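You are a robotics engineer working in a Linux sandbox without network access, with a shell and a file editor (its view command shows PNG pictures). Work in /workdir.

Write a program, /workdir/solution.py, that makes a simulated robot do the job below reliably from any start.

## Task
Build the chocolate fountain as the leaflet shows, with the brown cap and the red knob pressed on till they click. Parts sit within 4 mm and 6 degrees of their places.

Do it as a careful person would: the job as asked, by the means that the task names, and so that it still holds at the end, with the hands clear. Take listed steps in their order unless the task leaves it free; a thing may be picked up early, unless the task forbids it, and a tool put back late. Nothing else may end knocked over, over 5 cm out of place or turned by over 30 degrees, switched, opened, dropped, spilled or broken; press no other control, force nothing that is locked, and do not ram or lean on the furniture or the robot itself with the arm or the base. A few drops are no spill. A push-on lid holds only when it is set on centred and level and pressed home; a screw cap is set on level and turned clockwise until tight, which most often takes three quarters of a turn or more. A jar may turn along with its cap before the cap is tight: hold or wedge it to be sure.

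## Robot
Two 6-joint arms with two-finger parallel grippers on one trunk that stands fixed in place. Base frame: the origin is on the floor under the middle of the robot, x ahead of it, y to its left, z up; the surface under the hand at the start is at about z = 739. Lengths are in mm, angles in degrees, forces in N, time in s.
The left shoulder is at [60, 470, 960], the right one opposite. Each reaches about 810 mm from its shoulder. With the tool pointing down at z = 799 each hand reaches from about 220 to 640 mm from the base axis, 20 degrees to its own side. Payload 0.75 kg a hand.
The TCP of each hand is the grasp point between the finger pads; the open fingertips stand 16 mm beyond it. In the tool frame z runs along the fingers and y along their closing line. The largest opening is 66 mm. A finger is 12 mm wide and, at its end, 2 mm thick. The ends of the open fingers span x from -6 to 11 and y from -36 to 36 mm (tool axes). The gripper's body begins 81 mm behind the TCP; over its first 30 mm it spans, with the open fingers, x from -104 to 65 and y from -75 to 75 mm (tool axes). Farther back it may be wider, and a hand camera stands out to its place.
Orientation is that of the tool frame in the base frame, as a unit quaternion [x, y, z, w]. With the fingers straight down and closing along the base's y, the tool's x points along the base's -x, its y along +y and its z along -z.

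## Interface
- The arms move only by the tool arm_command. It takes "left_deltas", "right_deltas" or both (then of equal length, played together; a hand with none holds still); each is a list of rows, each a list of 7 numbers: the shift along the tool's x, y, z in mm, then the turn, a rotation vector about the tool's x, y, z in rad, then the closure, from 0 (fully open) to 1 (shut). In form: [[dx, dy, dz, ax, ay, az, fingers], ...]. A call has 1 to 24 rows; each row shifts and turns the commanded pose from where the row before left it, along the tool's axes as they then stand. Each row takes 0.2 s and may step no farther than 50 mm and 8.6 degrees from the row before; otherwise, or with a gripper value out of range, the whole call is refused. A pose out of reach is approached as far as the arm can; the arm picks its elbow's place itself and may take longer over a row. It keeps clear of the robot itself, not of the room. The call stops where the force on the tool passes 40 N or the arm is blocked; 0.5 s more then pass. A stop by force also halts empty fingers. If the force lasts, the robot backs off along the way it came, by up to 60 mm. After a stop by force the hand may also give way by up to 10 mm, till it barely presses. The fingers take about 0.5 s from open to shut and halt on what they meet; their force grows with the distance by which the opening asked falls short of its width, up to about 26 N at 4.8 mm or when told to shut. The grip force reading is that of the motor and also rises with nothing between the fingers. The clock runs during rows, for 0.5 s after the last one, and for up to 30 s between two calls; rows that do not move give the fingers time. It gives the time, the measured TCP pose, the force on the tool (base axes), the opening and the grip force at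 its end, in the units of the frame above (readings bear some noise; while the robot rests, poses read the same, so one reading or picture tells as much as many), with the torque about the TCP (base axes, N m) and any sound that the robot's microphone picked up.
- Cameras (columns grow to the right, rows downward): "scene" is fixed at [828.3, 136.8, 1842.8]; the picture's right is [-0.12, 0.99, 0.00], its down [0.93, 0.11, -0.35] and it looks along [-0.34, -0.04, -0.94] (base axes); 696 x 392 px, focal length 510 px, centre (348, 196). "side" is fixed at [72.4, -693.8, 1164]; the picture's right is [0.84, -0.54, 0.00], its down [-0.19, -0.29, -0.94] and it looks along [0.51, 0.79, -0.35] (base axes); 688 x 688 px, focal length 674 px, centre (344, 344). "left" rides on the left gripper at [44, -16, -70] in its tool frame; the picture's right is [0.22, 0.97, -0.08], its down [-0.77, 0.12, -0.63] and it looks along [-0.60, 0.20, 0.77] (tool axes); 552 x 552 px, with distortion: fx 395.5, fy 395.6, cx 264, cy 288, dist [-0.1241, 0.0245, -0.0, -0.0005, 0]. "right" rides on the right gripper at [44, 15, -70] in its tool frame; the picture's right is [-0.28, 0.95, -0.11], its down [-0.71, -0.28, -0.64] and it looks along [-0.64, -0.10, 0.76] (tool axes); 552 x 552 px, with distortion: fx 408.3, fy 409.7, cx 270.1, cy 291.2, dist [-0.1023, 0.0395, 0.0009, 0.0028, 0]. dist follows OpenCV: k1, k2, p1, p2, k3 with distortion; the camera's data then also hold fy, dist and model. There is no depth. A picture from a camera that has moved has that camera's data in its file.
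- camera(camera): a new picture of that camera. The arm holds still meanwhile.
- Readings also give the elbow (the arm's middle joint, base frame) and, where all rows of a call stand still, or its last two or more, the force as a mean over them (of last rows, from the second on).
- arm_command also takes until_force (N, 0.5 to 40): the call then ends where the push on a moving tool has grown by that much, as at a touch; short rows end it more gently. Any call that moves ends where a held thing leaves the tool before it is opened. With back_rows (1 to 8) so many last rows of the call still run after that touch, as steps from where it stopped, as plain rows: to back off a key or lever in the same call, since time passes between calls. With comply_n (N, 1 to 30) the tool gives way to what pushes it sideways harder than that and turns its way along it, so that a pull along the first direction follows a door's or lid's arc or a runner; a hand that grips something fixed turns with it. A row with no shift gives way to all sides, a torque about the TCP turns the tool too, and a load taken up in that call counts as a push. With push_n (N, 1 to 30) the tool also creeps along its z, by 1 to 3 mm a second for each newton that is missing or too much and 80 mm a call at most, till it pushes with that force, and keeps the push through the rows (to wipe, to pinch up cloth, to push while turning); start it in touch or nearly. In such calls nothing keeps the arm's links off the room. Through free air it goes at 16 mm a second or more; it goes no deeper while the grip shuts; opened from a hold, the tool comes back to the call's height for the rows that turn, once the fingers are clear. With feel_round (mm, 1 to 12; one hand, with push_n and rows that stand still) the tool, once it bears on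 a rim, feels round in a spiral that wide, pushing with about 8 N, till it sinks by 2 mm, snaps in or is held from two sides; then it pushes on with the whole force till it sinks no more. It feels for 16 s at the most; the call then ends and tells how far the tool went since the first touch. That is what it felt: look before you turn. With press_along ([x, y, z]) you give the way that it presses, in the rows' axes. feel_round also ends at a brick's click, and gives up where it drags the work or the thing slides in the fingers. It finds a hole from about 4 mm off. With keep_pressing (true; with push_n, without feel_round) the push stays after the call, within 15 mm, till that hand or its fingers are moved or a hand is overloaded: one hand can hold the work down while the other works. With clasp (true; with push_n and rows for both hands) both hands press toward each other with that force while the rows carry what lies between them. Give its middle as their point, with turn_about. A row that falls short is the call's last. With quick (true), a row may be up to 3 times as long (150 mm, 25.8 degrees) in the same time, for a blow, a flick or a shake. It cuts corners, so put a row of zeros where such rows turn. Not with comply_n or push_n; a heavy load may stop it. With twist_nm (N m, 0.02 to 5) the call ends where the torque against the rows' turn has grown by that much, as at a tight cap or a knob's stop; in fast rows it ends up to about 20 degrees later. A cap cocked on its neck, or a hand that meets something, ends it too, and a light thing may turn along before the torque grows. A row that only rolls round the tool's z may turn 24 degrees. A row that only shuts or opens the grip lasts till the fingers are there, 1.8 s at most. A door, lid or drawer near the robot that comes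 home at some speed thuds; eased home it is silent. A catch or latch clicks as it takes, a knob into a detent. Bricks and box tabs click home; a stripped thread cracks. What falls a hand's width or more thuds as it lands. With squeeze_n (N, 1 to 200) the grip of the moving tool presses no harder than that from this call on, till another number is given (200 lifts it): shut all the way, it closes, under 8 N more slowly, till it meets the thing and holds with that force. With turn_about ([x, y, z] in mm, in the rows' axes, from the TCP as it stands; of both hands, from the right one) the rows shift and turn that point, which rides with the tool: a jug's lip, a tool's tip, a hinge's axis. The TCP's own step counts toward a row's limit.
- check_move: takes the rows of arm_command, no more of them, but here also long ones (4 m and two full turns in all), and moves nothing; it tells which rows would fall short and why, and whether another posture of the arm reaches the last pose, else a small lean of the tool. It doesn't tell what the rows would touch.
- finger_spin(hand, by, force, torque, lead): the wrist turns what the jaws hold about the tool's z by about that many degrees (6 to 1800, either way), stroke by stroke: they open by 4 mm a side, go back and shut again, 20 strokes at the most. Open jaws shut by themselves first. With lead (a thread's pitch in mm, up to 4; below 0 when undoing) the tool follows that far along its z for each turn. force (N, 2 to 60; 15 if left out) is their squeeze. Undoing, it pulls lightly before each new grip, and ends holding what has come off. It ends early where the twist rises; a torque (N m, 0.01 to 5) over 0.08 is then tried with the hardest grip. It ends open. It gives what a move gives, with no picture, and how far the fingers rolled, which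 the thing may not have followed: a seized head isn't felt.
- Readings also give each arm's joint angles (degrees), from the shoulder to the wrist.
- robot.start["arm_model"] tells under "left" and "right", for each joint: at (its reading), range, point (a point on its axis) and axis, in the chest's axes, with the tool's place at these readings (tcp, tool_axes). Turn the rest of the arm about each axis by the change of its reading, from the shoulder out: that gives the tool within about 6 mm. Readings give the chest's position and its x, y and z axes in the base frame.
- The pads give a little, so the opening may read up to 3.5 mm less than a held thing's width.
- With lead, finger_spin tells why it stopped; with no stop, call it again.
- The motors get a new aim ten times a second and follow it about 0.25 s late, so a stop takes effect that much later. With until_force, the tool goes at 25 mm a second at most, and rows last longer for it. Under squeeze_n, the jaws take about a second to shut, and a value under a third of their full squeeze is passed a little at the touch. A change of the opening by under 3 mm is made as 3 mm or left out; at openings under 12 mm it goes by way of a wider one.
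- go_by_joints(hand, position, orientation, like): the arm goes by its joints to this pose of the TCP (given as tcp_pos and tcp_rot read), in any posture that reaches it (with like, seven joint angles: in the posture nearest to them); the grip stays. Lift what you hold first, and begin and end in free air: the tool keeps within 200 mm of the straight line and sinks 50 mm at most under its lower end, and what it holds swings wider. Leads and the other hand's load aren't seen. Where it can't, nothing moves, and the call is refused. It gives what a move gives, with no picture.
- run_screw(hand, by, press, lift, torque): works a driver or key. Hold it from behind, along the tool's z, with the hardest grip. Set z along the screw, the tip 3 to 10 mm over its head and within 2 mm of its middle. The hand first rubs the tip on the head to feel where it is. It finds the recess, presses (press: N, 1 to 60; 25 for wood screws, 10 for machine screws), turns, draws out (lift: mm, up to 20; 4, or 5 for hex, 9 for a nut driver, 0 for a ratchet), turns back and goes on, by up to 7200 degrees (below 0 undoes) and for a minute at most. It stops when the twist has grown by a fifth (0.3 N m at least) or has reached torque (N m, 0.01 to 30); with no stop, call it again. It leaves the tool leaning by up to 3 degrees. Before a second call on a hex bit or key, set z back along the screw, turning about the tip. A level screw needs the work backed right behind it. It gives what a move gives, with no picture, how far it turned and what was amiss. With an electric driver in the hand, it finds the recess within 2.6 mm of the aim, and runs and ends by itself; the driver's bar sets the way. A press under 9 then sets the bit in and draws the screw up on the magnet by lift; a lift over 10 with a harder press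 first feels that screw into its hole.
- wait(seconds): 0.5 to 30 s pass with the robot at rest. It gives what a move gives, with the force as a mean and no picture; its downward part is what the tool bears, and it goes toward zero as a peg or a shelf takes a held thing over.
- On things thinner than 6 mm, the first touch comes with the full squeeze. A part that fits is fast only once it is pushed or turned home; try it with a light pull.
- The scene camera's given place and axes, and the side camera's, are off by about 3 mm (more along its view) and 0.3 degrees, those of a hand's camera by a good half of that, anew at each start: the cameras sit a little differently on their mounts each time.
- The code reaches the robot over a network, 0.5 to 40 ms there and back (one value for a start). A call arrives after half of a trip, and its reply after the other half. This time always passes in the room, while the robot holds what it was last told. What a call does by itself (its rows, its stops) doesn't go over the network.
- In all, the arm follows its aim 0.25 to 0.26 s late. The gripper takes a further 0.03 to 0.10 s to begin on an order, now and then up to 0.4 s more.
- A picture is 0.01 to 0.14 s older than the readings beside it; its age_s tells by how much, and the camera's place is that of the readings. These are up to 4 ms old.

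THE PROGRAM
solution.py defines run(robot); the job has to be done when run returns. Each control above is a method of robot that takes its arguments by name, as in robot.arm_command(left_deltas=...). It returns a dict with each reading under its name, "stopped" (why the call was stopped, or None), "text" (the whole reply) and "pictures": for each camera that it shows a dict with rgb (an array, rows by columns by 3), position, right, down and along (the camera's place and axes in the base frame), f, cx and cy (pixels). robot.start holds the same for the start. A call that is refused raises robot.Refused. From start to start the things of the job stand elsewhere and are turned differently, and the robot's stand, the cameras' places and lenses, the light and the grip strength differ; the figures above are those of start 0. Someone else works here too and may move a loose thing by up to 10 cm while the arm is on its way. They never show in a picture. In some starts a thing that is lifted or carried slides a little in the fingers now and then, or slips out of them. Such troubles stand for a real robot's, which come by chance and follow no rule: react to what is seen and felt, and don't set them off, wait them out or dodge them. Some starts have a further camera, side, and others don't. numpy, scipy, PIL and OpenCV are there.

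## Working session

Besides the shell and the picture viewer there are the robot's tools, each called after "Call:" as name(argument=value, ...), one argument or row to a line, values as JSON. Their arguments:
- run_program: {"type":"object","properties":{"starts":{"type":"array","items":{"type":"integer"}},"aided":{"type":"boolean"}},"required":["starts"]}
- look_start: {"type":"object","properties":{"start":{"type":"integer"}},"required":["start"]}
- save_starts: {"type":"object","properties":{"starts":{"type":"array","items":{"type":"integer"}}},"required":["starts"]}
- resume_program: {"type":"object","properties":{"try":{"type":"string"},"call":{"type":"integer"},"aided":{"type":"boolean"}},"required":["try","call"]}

Start 0 reads:
t: 0.0
left_tcp_pos: [473.9, 339.8, 997.9]
left_tcp_rot: [0.001, 1.0, 0.004, -0.011]
left_force: [-0.1, 0.4, -0.6]
left_wrist_torque: [0.04, 0.01, 0.02]
left_finger_gap: 66.0
left_grip_force: 0.1
left_joint angles: [17.5, 16.2, 0.0, 80.2, -0.1, 85.0, 17.4]
left_elbow: [195.1, 428.1, 1231.0]
right_tcp_pos: [286.8, -20.6, 1032.7]
right_tcp_rot: [-0.004, 1.0, -0.011, -0.005]
right_force: [0.9, -0.3, 0.0]
right_wrist_torque: [0.01, 0.0, 0.02]
right_finger_gap: 66.0
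right_grip_force: 0.1
right_joint angles: [63.2, 32.9, 0.0, 47.0, 0.0, 101.6, 62.7]
right_elbow: [155.9, -280.0, 1180.0]
chest position: [-0.0, -0.1, 959.8]
chest axes: [[1.0, 0.0, 0.0], [0.0, 1.0, 0.0], [0.0, 0.0, 1.0]]
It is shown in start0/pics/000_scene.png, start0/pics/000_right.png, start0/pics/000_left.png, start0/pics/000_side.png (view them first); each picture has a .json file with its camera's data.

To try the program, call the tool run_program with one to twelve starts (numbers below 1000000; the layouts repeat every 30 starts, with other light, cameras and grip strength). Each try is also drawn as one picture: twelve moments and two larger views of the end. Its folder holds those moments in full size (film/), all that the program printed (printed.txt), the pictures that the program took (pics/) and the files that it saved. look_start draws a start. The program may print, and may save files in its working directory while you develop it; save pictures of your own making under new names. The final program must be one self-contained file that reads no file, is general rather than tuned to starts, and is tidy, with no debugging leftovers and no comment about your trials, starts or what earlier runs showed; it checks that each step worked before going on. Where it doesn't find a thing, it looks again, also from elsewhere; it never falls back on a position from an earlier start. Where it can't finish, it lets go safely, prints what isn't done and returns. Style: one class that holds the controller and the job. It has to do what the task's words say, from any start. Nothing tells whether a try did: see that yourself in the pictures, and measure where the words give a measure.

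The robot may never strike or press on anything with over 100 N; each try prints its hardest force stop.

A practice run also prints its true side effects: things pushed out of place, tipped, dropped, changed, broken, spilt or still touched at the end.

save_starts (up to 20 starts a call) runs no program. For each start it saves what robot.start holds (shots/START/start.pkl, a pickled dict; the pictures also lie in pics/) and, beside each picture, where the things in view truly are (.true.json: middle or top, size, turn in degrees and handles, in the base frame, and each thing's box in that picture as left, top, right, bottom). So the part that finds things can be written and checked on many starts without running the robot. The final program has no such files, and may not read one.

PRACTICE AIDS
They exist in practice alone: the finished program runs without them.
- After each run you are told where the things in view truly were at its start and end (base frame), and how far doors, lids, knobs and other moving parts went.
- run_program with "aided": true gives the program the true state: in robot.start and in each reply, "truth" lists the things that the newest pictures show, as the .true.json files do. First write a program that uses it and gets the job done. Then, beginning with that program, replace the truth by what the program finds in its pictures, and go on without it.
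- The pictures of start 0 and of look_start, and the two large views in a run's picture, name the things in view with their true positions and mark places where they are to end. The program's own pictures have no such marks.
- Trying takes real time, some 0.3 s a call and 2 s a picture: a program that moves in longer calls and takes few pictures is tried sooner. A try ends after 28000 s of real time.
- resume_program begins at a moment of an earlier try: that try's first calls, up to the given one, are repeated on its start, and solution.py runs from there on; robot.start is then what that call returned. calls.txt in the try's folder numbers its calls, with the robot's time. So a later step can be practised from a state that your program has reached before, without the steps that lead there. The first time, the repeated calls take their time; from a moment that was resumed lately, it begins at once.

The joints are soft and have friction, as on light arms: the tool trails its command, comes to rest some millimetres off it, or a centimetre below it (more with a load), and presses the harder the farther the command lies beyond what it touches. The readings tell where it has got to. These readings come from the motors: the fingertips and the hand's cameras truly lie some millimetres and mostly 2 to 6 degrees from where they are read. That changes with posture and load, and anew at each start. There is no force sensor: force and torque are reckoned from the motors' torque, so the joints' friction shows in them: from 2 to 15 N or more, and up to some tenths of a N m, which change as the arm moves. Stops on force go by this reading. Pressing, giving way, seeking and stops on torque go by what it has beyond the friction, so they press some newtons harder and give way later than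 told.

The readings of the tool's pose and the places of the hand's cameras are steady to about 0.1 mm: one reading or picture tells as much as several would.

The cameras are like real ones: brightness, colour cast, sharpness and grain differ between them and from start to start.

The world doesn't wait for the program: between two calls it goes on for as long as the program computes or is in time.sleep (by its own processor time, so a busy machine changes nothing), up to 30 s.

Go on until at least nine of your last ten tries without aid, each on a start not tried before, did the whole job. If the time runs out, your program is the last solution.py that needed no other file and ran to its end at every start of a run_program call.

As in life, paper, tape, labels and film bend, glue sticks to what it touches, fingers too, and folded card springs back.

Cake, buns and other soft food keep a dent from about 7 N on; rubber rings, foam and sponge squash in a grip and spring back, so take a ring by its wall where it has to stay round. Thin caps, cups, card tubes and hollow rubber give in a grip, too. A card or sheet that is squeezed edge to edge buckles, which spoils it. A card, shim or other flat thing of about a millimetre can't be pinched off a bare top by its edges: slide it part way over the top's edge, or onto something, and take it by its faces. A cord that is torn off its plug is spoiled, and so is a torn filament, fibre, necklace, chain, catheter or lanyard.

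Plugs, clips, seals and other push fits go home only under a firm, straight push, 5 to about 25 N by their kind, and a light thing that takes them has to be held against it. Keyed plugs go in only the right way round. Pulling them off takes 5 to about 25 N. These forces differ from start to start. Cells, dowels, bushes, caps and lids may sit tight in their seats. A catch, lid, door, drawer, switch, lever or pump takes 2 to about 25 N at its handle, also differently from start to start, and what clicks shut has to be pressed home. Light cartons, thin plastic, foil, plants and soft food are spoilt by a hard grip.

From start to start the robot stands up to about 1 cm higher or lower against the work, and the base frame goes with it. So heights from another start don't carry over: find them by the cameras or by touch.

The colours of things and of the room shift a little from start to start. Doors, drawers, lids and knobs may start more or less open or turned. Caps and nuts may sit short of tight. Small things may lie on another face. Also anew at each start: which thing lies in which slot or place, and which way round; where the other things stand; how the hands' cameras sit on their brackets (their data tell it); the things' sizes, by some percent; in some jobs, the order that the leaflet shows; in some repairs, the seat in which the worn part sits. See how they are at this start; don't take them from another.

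```bash
cd /workdir && ls -laR . | head -60 && for f in start0/pics/*.json; do echo $f; cat $f; echo; done; nproc; free -g; python3 -c "import cv2, scipy, numpy; print(cv2.__version__, scipy.__version__, numpy.__version__)"; python3 --version; pip list 2>/dev/null
```

```text
.:
total 16
drwxr-xr-x  4 agent agent 4096 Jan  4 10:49 .
drwxr-xr-x 22 root  root  4096 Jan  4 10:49 ..
drwxr-xr-x  2 agent agent 4096 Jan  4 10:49 pics
drwxr-xr-x  3 agent agent 4096 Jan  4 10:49 start0

./pics:
total 8
drwxr-xr-x 2 agent agent 4096 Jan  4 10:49 .
drwxr-xr-x 4 agent agent 4096 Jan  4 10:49 ..

./start0:
total 12
drwxr-xr-x 3 agent agent 4096 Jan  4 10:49 .
drwxr-xr-x 4 agent agent 4096 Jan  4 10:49 ..
drwxr-xr-x 2 agent agent 4096 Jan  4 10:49 pics

./start0/pics:
total 1996
drwxr-xr-x 2 agent agent   4096 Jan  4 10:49 .
drwxr-xr-x 3 agent agent   4096 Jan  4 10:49 ..
-rw-r--r-- 1 agent agent    273 Jan  1  1970 000_left.json
-rw-r--r-- 1 agent agent 366731 Jan  1  1970 000_left.png
-rw-r--r-- 1 agent agent    273 Jan  1  1970 000_right.json
-rw-r--r-- 1 agent agent 425661 Jan  1  1970 000_right.png
-rw-r--r-- 1 agent agent    196 Jan  1  1970 000_scene.json
-rw-r--r-- 1 agent agent 443395 Jan  1  1970 000_scene.png
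-rw-r--r-- 1 agent agent    196 Jan  1  1970 000_side.json
-rw-r--r-- 1 agent agent 774464 Jan  1  1970 000_side.png
start0/pics/000_left.json
{"position": [431.7, 322.1, 1070.1], "right": [-0.2209, 0.9706, 0.0961], "down": [0.7818, 0.1174, 0.6123], "along": [0.5831, 0.2104, -0.7847], "f": 395.5, "cx": 264.0, "cy": 288.0, "fy": 395.6, "dist": [-0.1241, 0.0245, -0.0, -0.0005, 0], "model": "radial", "age_s": 0.023}
start0/pics/000_right.json
{"position": [243.2, -4.9, 1103.6], "right": [0.271, 0.9587, 0.0856], "down": [0.7215, -0.2612, 0.6413], "along": [0.6372, -0.1121, -0.7626], "f": 408.3, "cx": 270.1, "cy": 291.2, "fy": 409.7, "dist": [-0.1023, 0.0395, 0.0009, 0.0028, 0], "model": "radial", "age_s": 0.037}
start0/pics/000_scene.json
{"position": [828.3, 136.8, 1842.8], "right": [-0.1223, 0.9925, 0.0], "down": [0.9306, 0.1147, -0.3475], "along": [-0.3449, -0.0425, -0.9377], "f": 510.5, "cx": 348.0, "cy": 196.0, "age_s": 0.032}
start0/pics/000_side.json
{"position": [72.4, -693.8, 1164.0], "right": [0.8405, -0.5418, 0.0], "down": [-0.1899, -0.2945, -0.9366], "along": [0.5075, 0.7872, -0.3504], "f": 674.5, "cx": 344.0, "cy": 344.0, "age_s": 0.031}
2
               total        used        free      shared  buff/cache   available
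Mem:               3           0           3           0           0           3
Swap:              0           0           0
4.12.0 1.16.1 2.3.5
Python 3.13.15
```

View /workdir/start0/pics/000_scene.png

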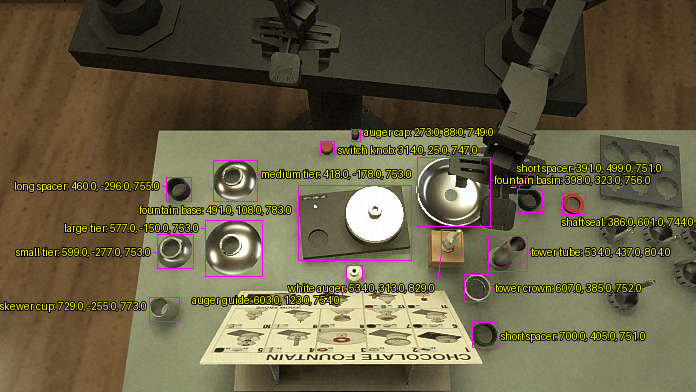

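View /workdir/start0/pics/000_right.png

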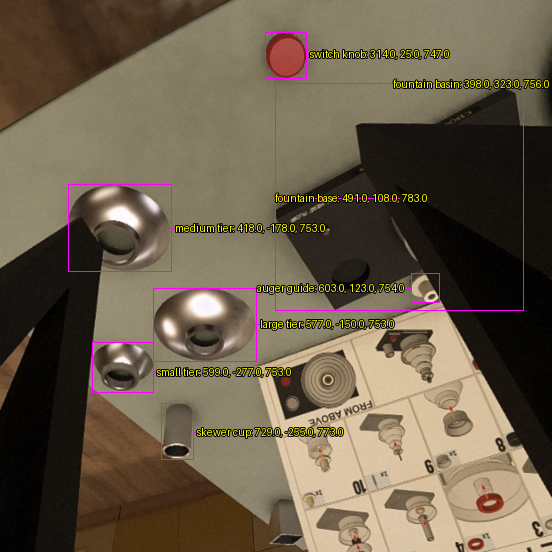

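View /workdir/start0/pics/000_left.png

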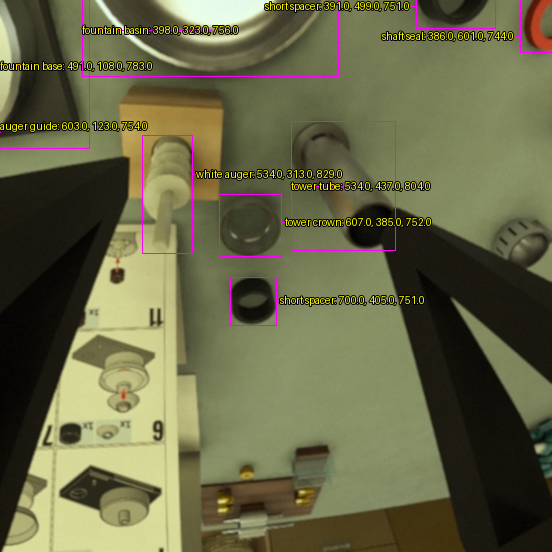

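View /workdir/start0/pics/000_side.png

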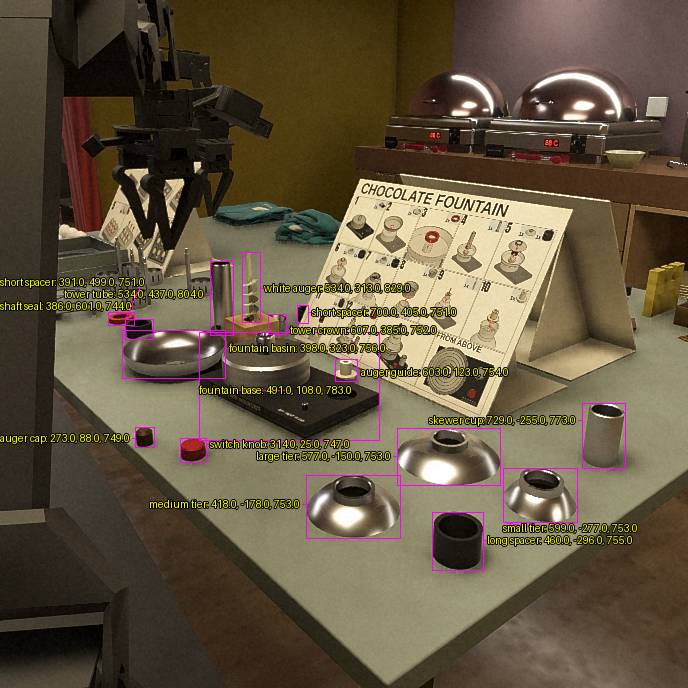

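Call:
save_starts(
  starts=[0,1,2,3,4,5,6,7,8,9,10,11,12,13,14,15,16,17,18,19],
)

```text
shots/0: start.pkl, pics/000_scene.true.json, pics/000_right.true.json, pics/000_left.true.json, pics/000_side.true.json
shots/1: start.pkl, pics/000_scene.true.json, pics/000_right.true.json, pics/000_left.true.json, pics/000_side.true.json
shots/2: start.pkl, pics/000_scene.true.json, pics/000_right.true.json, pics/000_left.true.json, pics/000_side.true.json
shots/3: start.pkl, pics/000_scene.true.json, pics/000_right.true.json, pics/000_left.true.json, pics/000_side.true.json
shots/4: start.pkl, pics/000_scene.true.json, pics/000_right.true.json, pics/000_left.true.json, pics/000_side.true.json
shots/5: start.pkl, pics/000_scene.true.json, pics/000_right.true.json, pics/000_left.true.json, pics/000_side.true.json
shots/6: start.pkl, pics/000_scene.true.json, pics/000_right.true.json, pics/000_left.true.json, pics/000_side.true.json
shots/7: start.pkl, pics/000_scene.true.json, pics/000_right.true.json, pics/000_left.true.json, pics/000_side.true.json
shots/8: start.pkl, pics/000_scene.true.json, pics/000_right.true.json, pics/000_left.true.json, pics/000_side.true.json
shots/9: start.pkl, pics/000_scene.true.json, pics/000_right.true.json, pics/000_left.true.json, pics/000_side.true.json
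shots/10: start.pkl, pics/000_scene.true.json, pics/000_right.true.json, pics/000_left.true.json, pics/000_side.true.json
shots/11: start.pkl, pics/000_scene.true.json, pics/000_right.true.json, pics/000_left.true.json, pics/000_side.true.json
shots/12: start.pkl, pics/000_scene.true.json, pics/000_right.true.json, pics/000_left.true.json, pics/000_side.true.json
shots/13: start.pkl, pics/000_scene.true.json, pics/000_right.true.json, pics/000_left.true.json, pics/000_side.true.json
shots/14: start.pkl, pics/000_scene.true.json, pics/000_right.true.json, pics/000_left.true.json, pics/000_side.true.json
shots/15: start.pkl, pics/000_scene.true.json, pics/000_right.true.json, pics/000_left.true.json, pics/000_side.true.json
shots/16: start.pkl, pics/000_scene.true.json, pics/000_right.true.json, pics/000_left.true.json, pics/000_side.true.json
shots/17: start.pkl, pics/000_scene.true.json, pics/000_right.true.json, pics/000_left.true.json, pics/000_side.true.json
shots/18: start.pkl, pics/000_scene.true.json, pics/000_right.true.json, pics/000_left.true.json, pics/000_side.true.json
shots/19: start.pkl, pics/000_scene.true.json, pics/000_right.true.json, pics/000_left.true.json, pics/000_side.true.json
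```

```bash
cd /workdir && ls -laR shots/0 && cat shots/0/pics/000_scene.true.json && python3 -c "
import pickle
d=pickle.load(open('shots/0/start.pkl','rb'))
for k,v in d.items():
    if k=='pictures':
        for c,p in v.items():
            print(c,{a:(b.shape if a=='rgb' else b) for a,b in p.items()})
    else: print(k,v)
"; ls shots/*/pics/*side.png
```

```text
shots/0:
total 3992
drwxr-xr-x  3 agent agent    4096 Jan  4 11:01 .
drwxr-xr-x 22 agent agent    4096 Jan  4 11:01 ..
drwxr-xr-x  2 agent agent    4096 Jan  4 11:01 pics
-rw-r--r--  1 agent agent 4071989 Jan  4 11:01 start.pkl

shots/0/pics:
total 2020
drwxr-xr-x 2 agent agent   4096 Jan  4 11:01 .
drwxr-xr-x 3 agent agent   4096 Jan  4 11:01 ..
-rw-r--r-- 1 agent agent    273 Jan  1  1970 000_left.json
-rw-r--r-- 1 agent agent 363235 Jan  1  1970 000_left.png
-rw-r--r-- 1 agent agent   2551 Jan  1  1970 000_left.true.json
-rw-r--r-- 1 agent agent    273 Jan  1  1970 000_right.json
-rw-r--r-- 1 agent agent 428043 Jan  1  1970 000_right.png
-rw-r--r-- 1 agent agent   2522 Jan  1  1970 000_right.true.json
-rw-r--r-- 1 agent agent    196 Jan  1  1970 000_scene.json
-rw-r--r-- 1 agent agent 441694 Jan  1  1970 000_scene.png
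-rw-r--r-- 1 agent agent   2760 Jan  1  1970 000_scene.true.json
-rw-r--r-- 1 agent agent    196 Jan  1  1970 000_side.json
-rw-r--r-- 1 agent agent 789977 Jan  1  1970 000_side.png
-rw-r--r-- 1 agent agent   2760 Jan  1  1970 000_side.true.json
{"time_s": 0.0, "things": [{"name": "fountain base", "centre": [491.0, 108.0, 783.0], "size": [235.0, 144.0, 88.0], "yaw": -77.0, "tilt": 0, "foot_top_z": [739.0, 827.0], "box": [298, 185, 411, 260]}, {"name": "fountain basin", "centre": [398.0, 323.0, 756.0], "size": [161.0, 165.0, 33.0], "yaw": -71.0, "tilt": 0, "foot_top_z": [739.0, 772.0], "box": [417, 157, 490, 226]}, {"name": "shaft seal", "centre": [386.0, 601.0, 744.0], "size": [46.0, 48.0, 10.0], "yaw": -80.0, "tilt": 0, "foot_top_z": [739.0, 749.0], "box": [562, 193, 585, 214]}, {"name": "tower tube", "centre": [534.0, 437.0, 804.0], "size": [49.0, 52.0, 130.0], "yaw": 179.0, "tilt": 0, "foot_top_z": [739.0, 870.0], "box": [488, 235, 527, 271]}, {"name": "long spacer", "centre": [460.0, -296.0, 755.0], "size": [45.0, 47.0, 33.0], "yaw": -73.0, "tilt": 0, "foot_top_z": [739.0, 772.0], "box": [166, 177, 191, 201]}, {"name": "large tier", "centre": [577.0, -150.0, 753.0], "size": [120.0, 127.0, 28.0], "yaw": -79.0, "tilt": 0, "foot_top_z": [739.0, 767.0], "box": [205, 220, 262, 276]}, {"name": "short spacer", "centre": [391.0, 499.0, 751.0], "size": [45.0, 47.0, 24.0], "yaw": -4.0, "tilt": 0, "foot_top_z": [739.0, 763.0], "box": [517, 189, 542, 212]}, {"name": "medium tier", "centre": [418.0, -178.0, 753.0], "size": [97.0, 102.0, 28.0], "yaw": 161.0, "tilt": 0, "foot_top_z": [739.0, 767.0], "box": [213, 160, 257, 201]}, {"name": "short spacer", "centre": [700.0, 405.0, 751.0], "size": [45.0, 47.0, 24.0], "yaw": -128.0, "tilt": 0, "foot_top_z": [739.0, 763.0], "box": [472,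 322, 497, 347]}, {"name": "small tier", "centre": [599.0, -277.0, 753.0], "size": [75.0, 79.0, 28.0], "yaw": 53.0, "tilt": 0, "foot_top_z": [739.0, 767.0], "box": [157, 234, 193, 268]}, {"name": "tower crown", "centre": [607.0, 385.0, 752.0], "size": [53.0, 56.0, 25.0], "yaw": -92.0, "tilt": 0, "foot_top_z": [739.0, 764.0], "box": [464, 274, 491, 301]}, {"name": "white auger", "centre": [534.0, 313.0, 829.0], "size": [26.0, 26.0, 168.0], "yaw": -23.0, "tilt": 0, "foot_top_z": [745.0, 913.0], "box": [441, 229, 461, 253]}, {"name": "auger guide", "centre": [603.0, 123.0, 754.0], "size": [33.0, 35.0, 29.0], "yaw": -128.0, "tilt": 0, "foot_top_z": [739.0, 768.0], "box": [346, 265, 362, 281]}, {"name": "skewer cup", "centre": [729.0, -255.0, 773.0], "size": [40.0, 40.0, 67.0], "yaw": -145.0, "tilt": 0, "foot_top_z": [739.0, 806.0], "box": [149, 297, 179, 321]}, {"name": "auger cap", "centre": [273.0, 88.0, 749.0], "size": [21.0, 21.0, 20.0], "yaw": -177.0, "tilt": 0, "foot_top_z": [739.0, 759.0], "box": [351, 129, 360, 141]}, {"name": "switch knob", "centre": [314.0, 25.0, 747.0], "size": [30.0, 30.0, 16.0], "yaw": 35.0, "tilt": 0, "foot_top_z": [739.0, 756.0], "box": [320, 141, 334, 155]}]}stopped None
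text t: 0.0
left_tcp_pos: [473.9, 339.8, 997.9]
left_tcp_rot: [0.001, 1.0, 0.004, -0.011]
left_force: [-0.1, 0.4, -0.6]
left_wrist_torque: [0.04, 0.01, 0.02]
left_finger_gap: 66.0
left_grip_force: 0.1
left_joint angles: [17.5, 16.2, 0.0, 80.2, -0.1, 85.0, 17.4]
left_elbow: [195.1, 428.1, 1231.0]
right_tcp_pos: [286.8, -20.6, 1032.7]
right_tcp_rot: [-0.004, 1.0, -0.011, -0.005]
right_force: [0.9, -0.3, 0.0]
right_wrist_torque: [0.01, 0.0, 0.02]
right_finger_gap: 66.0
right_grip_force: 0.1
right_joint angles: [63.2, 32.9, 0.0, 47.0, 0.0, 101.6, 62.7]
right_elbow: [155.9, -280.0, 1180.0]
chest position: [-0.0, -0.1, 959.8]
chest axes: [[1.0, 0.0, 0.0], [0.0, 1.0, 0.0], [0.0, 0.0, 1.0]]
t 0.0
left_tcp_pos [473.9, 339.8, 997.9]
left_tcp_rot [0.001, 1.0, 0.004, -0.011]
left_force [-0.1, 0.4, -0.6]
left_wrist_torque [0.04, 0.01, 0.02]
left_finger_gap 66.0
left_grip_force 0.1
left_joint angles [17.5, 16.2, 0.0, 80.2, -0.1, 85.0, 17.4]
left_elbow [195.1, 428.1, 1231.0]
right_tcp_pos [286.8, -20.6, 1032.7]
right_tcp_rot [-0.004, 1.0, -0.011, -0.005]
right_force [0.9, -0.3, 0.0]
right_wrist_torque [0.01, 0.0, 0.02]
right_finger_gap 66.0
right_grip_force 0.1
right_joint angles [63.2, 32.9, 0.0, 47.0, 0.0, 101.6, 62.7]
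right_elbow [155.9, -280.0, 1180.0]
chest position [-0.0, -0.1, 959.8]
chest axes [[1.0, 0.0, 0.0], [0.0, 1.0, 0.0], [0.0, 0.0, 1.0]]
scene {'position': array([ 828.3,  136.8, 1842.8]), 'right': array([-0.1223,  0.9925,  0.    ]), 'down': array([ 0.9306,  0.1147, -0.3475]), 'along': array([-0.3449, -0.0425, -0.9377]), 'f': 510.5, 'cx': 348.0, 'cy': 196.0, 'age_s': 0.032, 'rgb': (392, 696, 3)}
right {'position': array([ 243.2,   -4.9, 1103.6]), 'right': array([0.271 , 0.9587, 0.0856]), 'down': array([ 0.7215, -0.2612,  0.6413]), 'along': array([ 0.6372, -0.1121, -0.7626]), 'f': 408.3, 'cx': 270.1, 'cy': 291.2, 'fy': 409.7, 'dist': array([-0.1023,  0.0395,  0.0009,  0.0028,  0.    ]), 'model': 'radial', 'age_s': 0.037, 'rgb': (552, 552, 3)}
left {'position': array([ 431.7,  322.1, 1070.1]), 'right': array([-0.2209,  0.9706,  0.0961]), 'down': array([0.7818, 0.1174, 0.6123]), 'along': array([ 0.5831,  0.2104, -0.7847]), 'f': 395.5, 'cx': 264.0, 'cy': 288.0, 'fy': 395.6, 'dist': array([-0.1241,  0.0245, -0.    , -0.0005,  0.    ]), 'model': 'radial', 'age_s': 0.023, 'rgb': (552, 552, 3)}
side {'position': array([  72.4, -693.8, 1164. ]), 'right': array([ 0.8405, -0.5418,  0.    ]), 'down': array([-0.1899, -0.2945, -0.9366]), 'along': array([ 0.5075,  0.7872, -0.3504]), 'f': 674.5, 'cx': 344.0, 'cy': 344.0, 'age_s': 0.031, 'rgb': (688, 688, 3)}
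arm_model {'left': {'at': [17.5, 16.24, 0.0, 80.25, -0.06, 84.99, 17.39], 'range': [[-175.0, 175.0], [-104.0, 70.0], [0.0, 0.0], [2.0, 178.0], [-175.0, 175.0], [-105.0, 126.0], [-175.0, 175.0]], 'point': [[60.0, 470.0, -48.1], [60.0, 470.0, 0.0], [60.0, 470.0, 0.0], [194.5, 427.6, 271.4], [384.1, 367.8, 248.8], [478.8, 338.0, 237.5], [476.3, 338.9, 132.8]], 'axis': [[0.0, 0.0, -1.0], [0.3007, 0.9537, 0.0], [0.0, 0.0, 0.0], [0.3007, 0.9537, 0.0], [-0.9476, 0.2988, 0.1129], [0.3008, 0.9537, 0.001], [0.0242, -0.0086, 0.9997]], 'slides': [False, False, False, False, False, False, False], 'tcp': [474.1, 339.7, 37.8], 'tool_axes': [[-0.9997, 0.0012, 0.0234], [0.0014, 1.0, 0.0086], [-0.0234, 0.0086, -0.9997]]}, 'right': {'at': [63.22, 32.9, 0.0, 46.96, 0.04, 101.56, 62.7], 'range': [[-175.0, 175.0], [-104.0, 70.0], [0.0, 0.0], [2.0, 178.0], [-175.0, 175.0], [-105.0, 126.0], [-175.0, 175.0]], 'point': [[60.0, -470.0, -48.0], [60.0, -470.0, 0.0], [60.0, -470.0, 0.0], [155.9, -279.9, 219.5], [244.6, -104.1, 254.8], [289.0, -16.2, 272.4], [287.7, -18.5, 167.7]], 'axis': [[0.0, 0.0, 1.0], [-0.8928, 0.4505, 0.0], [0.0, 0.0, 0.0], [-0.8928, 0.4505, 0.0], [0.4435, 0.8788, 0.1761], [-0.8928, 0.4504, 0.0008], [-0.0118, -0.0218, -0.9997]], 'slides': [False, False, False, False, False, False, False], 'tcp': [286.7, -20.6, 72.7], 'tool_axes': [[-0.9999, -0.0083, 0.0112], [-0.0085, 0.9997, -0.0217], [-0.011, -0.0217, -0.9997]]}}
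shots/0/pics/000_side.png
shots/1/pics/000_side.png
shots/10/pics/000_side.png
shots/11/pics/000_side.png
shots/12/pics/000_side.png
shots/13/pics/000_side.png
shots/14/pics/000_side.png
shots/15/pics/000_side.png
shots/16/pics/000_side.png
shots/17/pics/000_side.png
shots/18/pics/000_side.png
shots/19/pics/000_side.png
shots/2/pics/000_side.png
shots/3/pics/000_side.png
shots/4/pics/000_side.png
shots/5/pics/000_side.png
shots/6/pics/000_side.png
shots/7/pics/000_side.png
shots/8/pics/000_side.png
shots/9/pics/000_side.png
```

Call:
save_starts(
  starts=[20,21,22,23,24,25,26,27,28,29,30,31,32,33,34,35,36,37,38,39],
)

```text
shots/20: start.pkl, pics/000_scene.true.json, pics/000_right.true.json, pics/000_left.true.json, pics/000_side.true.json
shots/21: start.pkl, pics/000_scene.true.json, pics/000_right.true.json, pics/000_left.true.json, pics/000_side.true.json
shots/22: start.pkl, pics/000_scene.true.json, pics/000_right.true.json, pics/000_left.true.json, pics/000_side.true.json
shots/23: start.pkl, pics/000_scene.true.json, pics/000_right.true.json, pics/000_left.true.json, pics/000_side.true.json
shots/24: start.pkl, pics/000_scene.true.json, pics/000_right.true.json, pics/000_left.true.json, pics/000_side.true.json
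shots/25: start.pkl, pics/000_scene.true.json, pics/000_right.true.json, pics/000_left.true.json, pics/000_side.true.json
shots/26: start.pkl, pics/000_scene.true.json, pics/000_right.true.json, pics/000_left.true.json, pics/000_side.true.json
shots/27: start.pkl, pics/000_scene.true.json, pics/000_right.true.json, pics/000_left.true.json, pics/000_side.true.json
shots/28: start.pkl, pics/000_scene.true.json, pics/000_right.true.json, pics/000_left.true.json, pics/000_side.true.json
shots/29: start.pkl, pics/000_scene.true.json, pics/000_right.true.json, pics/000_left.true.json, pics/000_side.true.json
shots/30: start.pkl, pics/000_scene.true.json, pics/000_right.true.json, pics/000_left.true.json, pics/000_side.true.json
shots/31: start.pkl, pics/000_scene.true.json, pics/000_right.true.json, pics/000_left.true.json, pics/000_side.true.json
shots/32: start.pkl, pics/000_scene.true.json, pics/000_right.true.json, pics/000_left.true.json, pics/000_side.true.json
shots/33: start.pkl, pics/000_scene.true.json, pics/000_right.true.json, pics/000_left.true.json, pics/000_side.true.json
shots/34: start.pkl, pics/000_scene.true.json, pics/000_right.true.json, pics/000_left.true.json, pics/000_side.true.json
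shots/35: start.pkl, pics/000_scene.true.json, pics/000_right.true.json, pics/000_left.true.json, pics/000_side.true.json
shots/36: start.pkl, pics/000_scene.true.json, pics/000_right.true.json, pics/000_left.true.json, pics/000_side.true.json
shots/37: start.pkl, pics/000_scene.true.json, pics/000_right.true.json, pics/000_left.true.json, pics/000_side.true.json
shots/38: start.pkl, pics/000_scene.true.json, pics/000_right.true.json, pics/000_left.true.json, pics/000_side.true.json
shots/39: start.pkl, pics/000_scene.true.json, pics/000_right.true.json, pics/000_left.true.json, pics/000_side.true.json
```

```bash
cd /workdir && mkdir -p tmp && python3 -c "
import cv2, numpy as np
ims=[cv2.imread(f'shots/{i}/pics/000_scene.png') for i in range(20)]
print([i.shape for i in ims])
for k in range(0,20,6):
    s=[cv2.resize(i,(696,392)) for i in ims[k:k+6]]
    while len(s)<6: s.append(s[0]*0)
    cv2.imwrite(f'tmp/sc{k}.png',np.vstack([np.hstack(s[j:j+2]) for j in range(0,6,2)]))
"

```

```text
[(392, 696, 3), (392, 696, 3), (392, 696, 3), (392, 696, 3), (392, 696, 3), (392, 696, 3), (392, 696, 3), (392, 696, 3), (392, 696, 3), (392, 696, 3), (392, 696, 3), (392, 696, 3), (392, 696, 3), (392, 696, 3), (392, 696, 3), (392, 696, 3), (392, 696, 3), (392, 696, 3), (392, 696, 3), (392, 696, 3)]
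```

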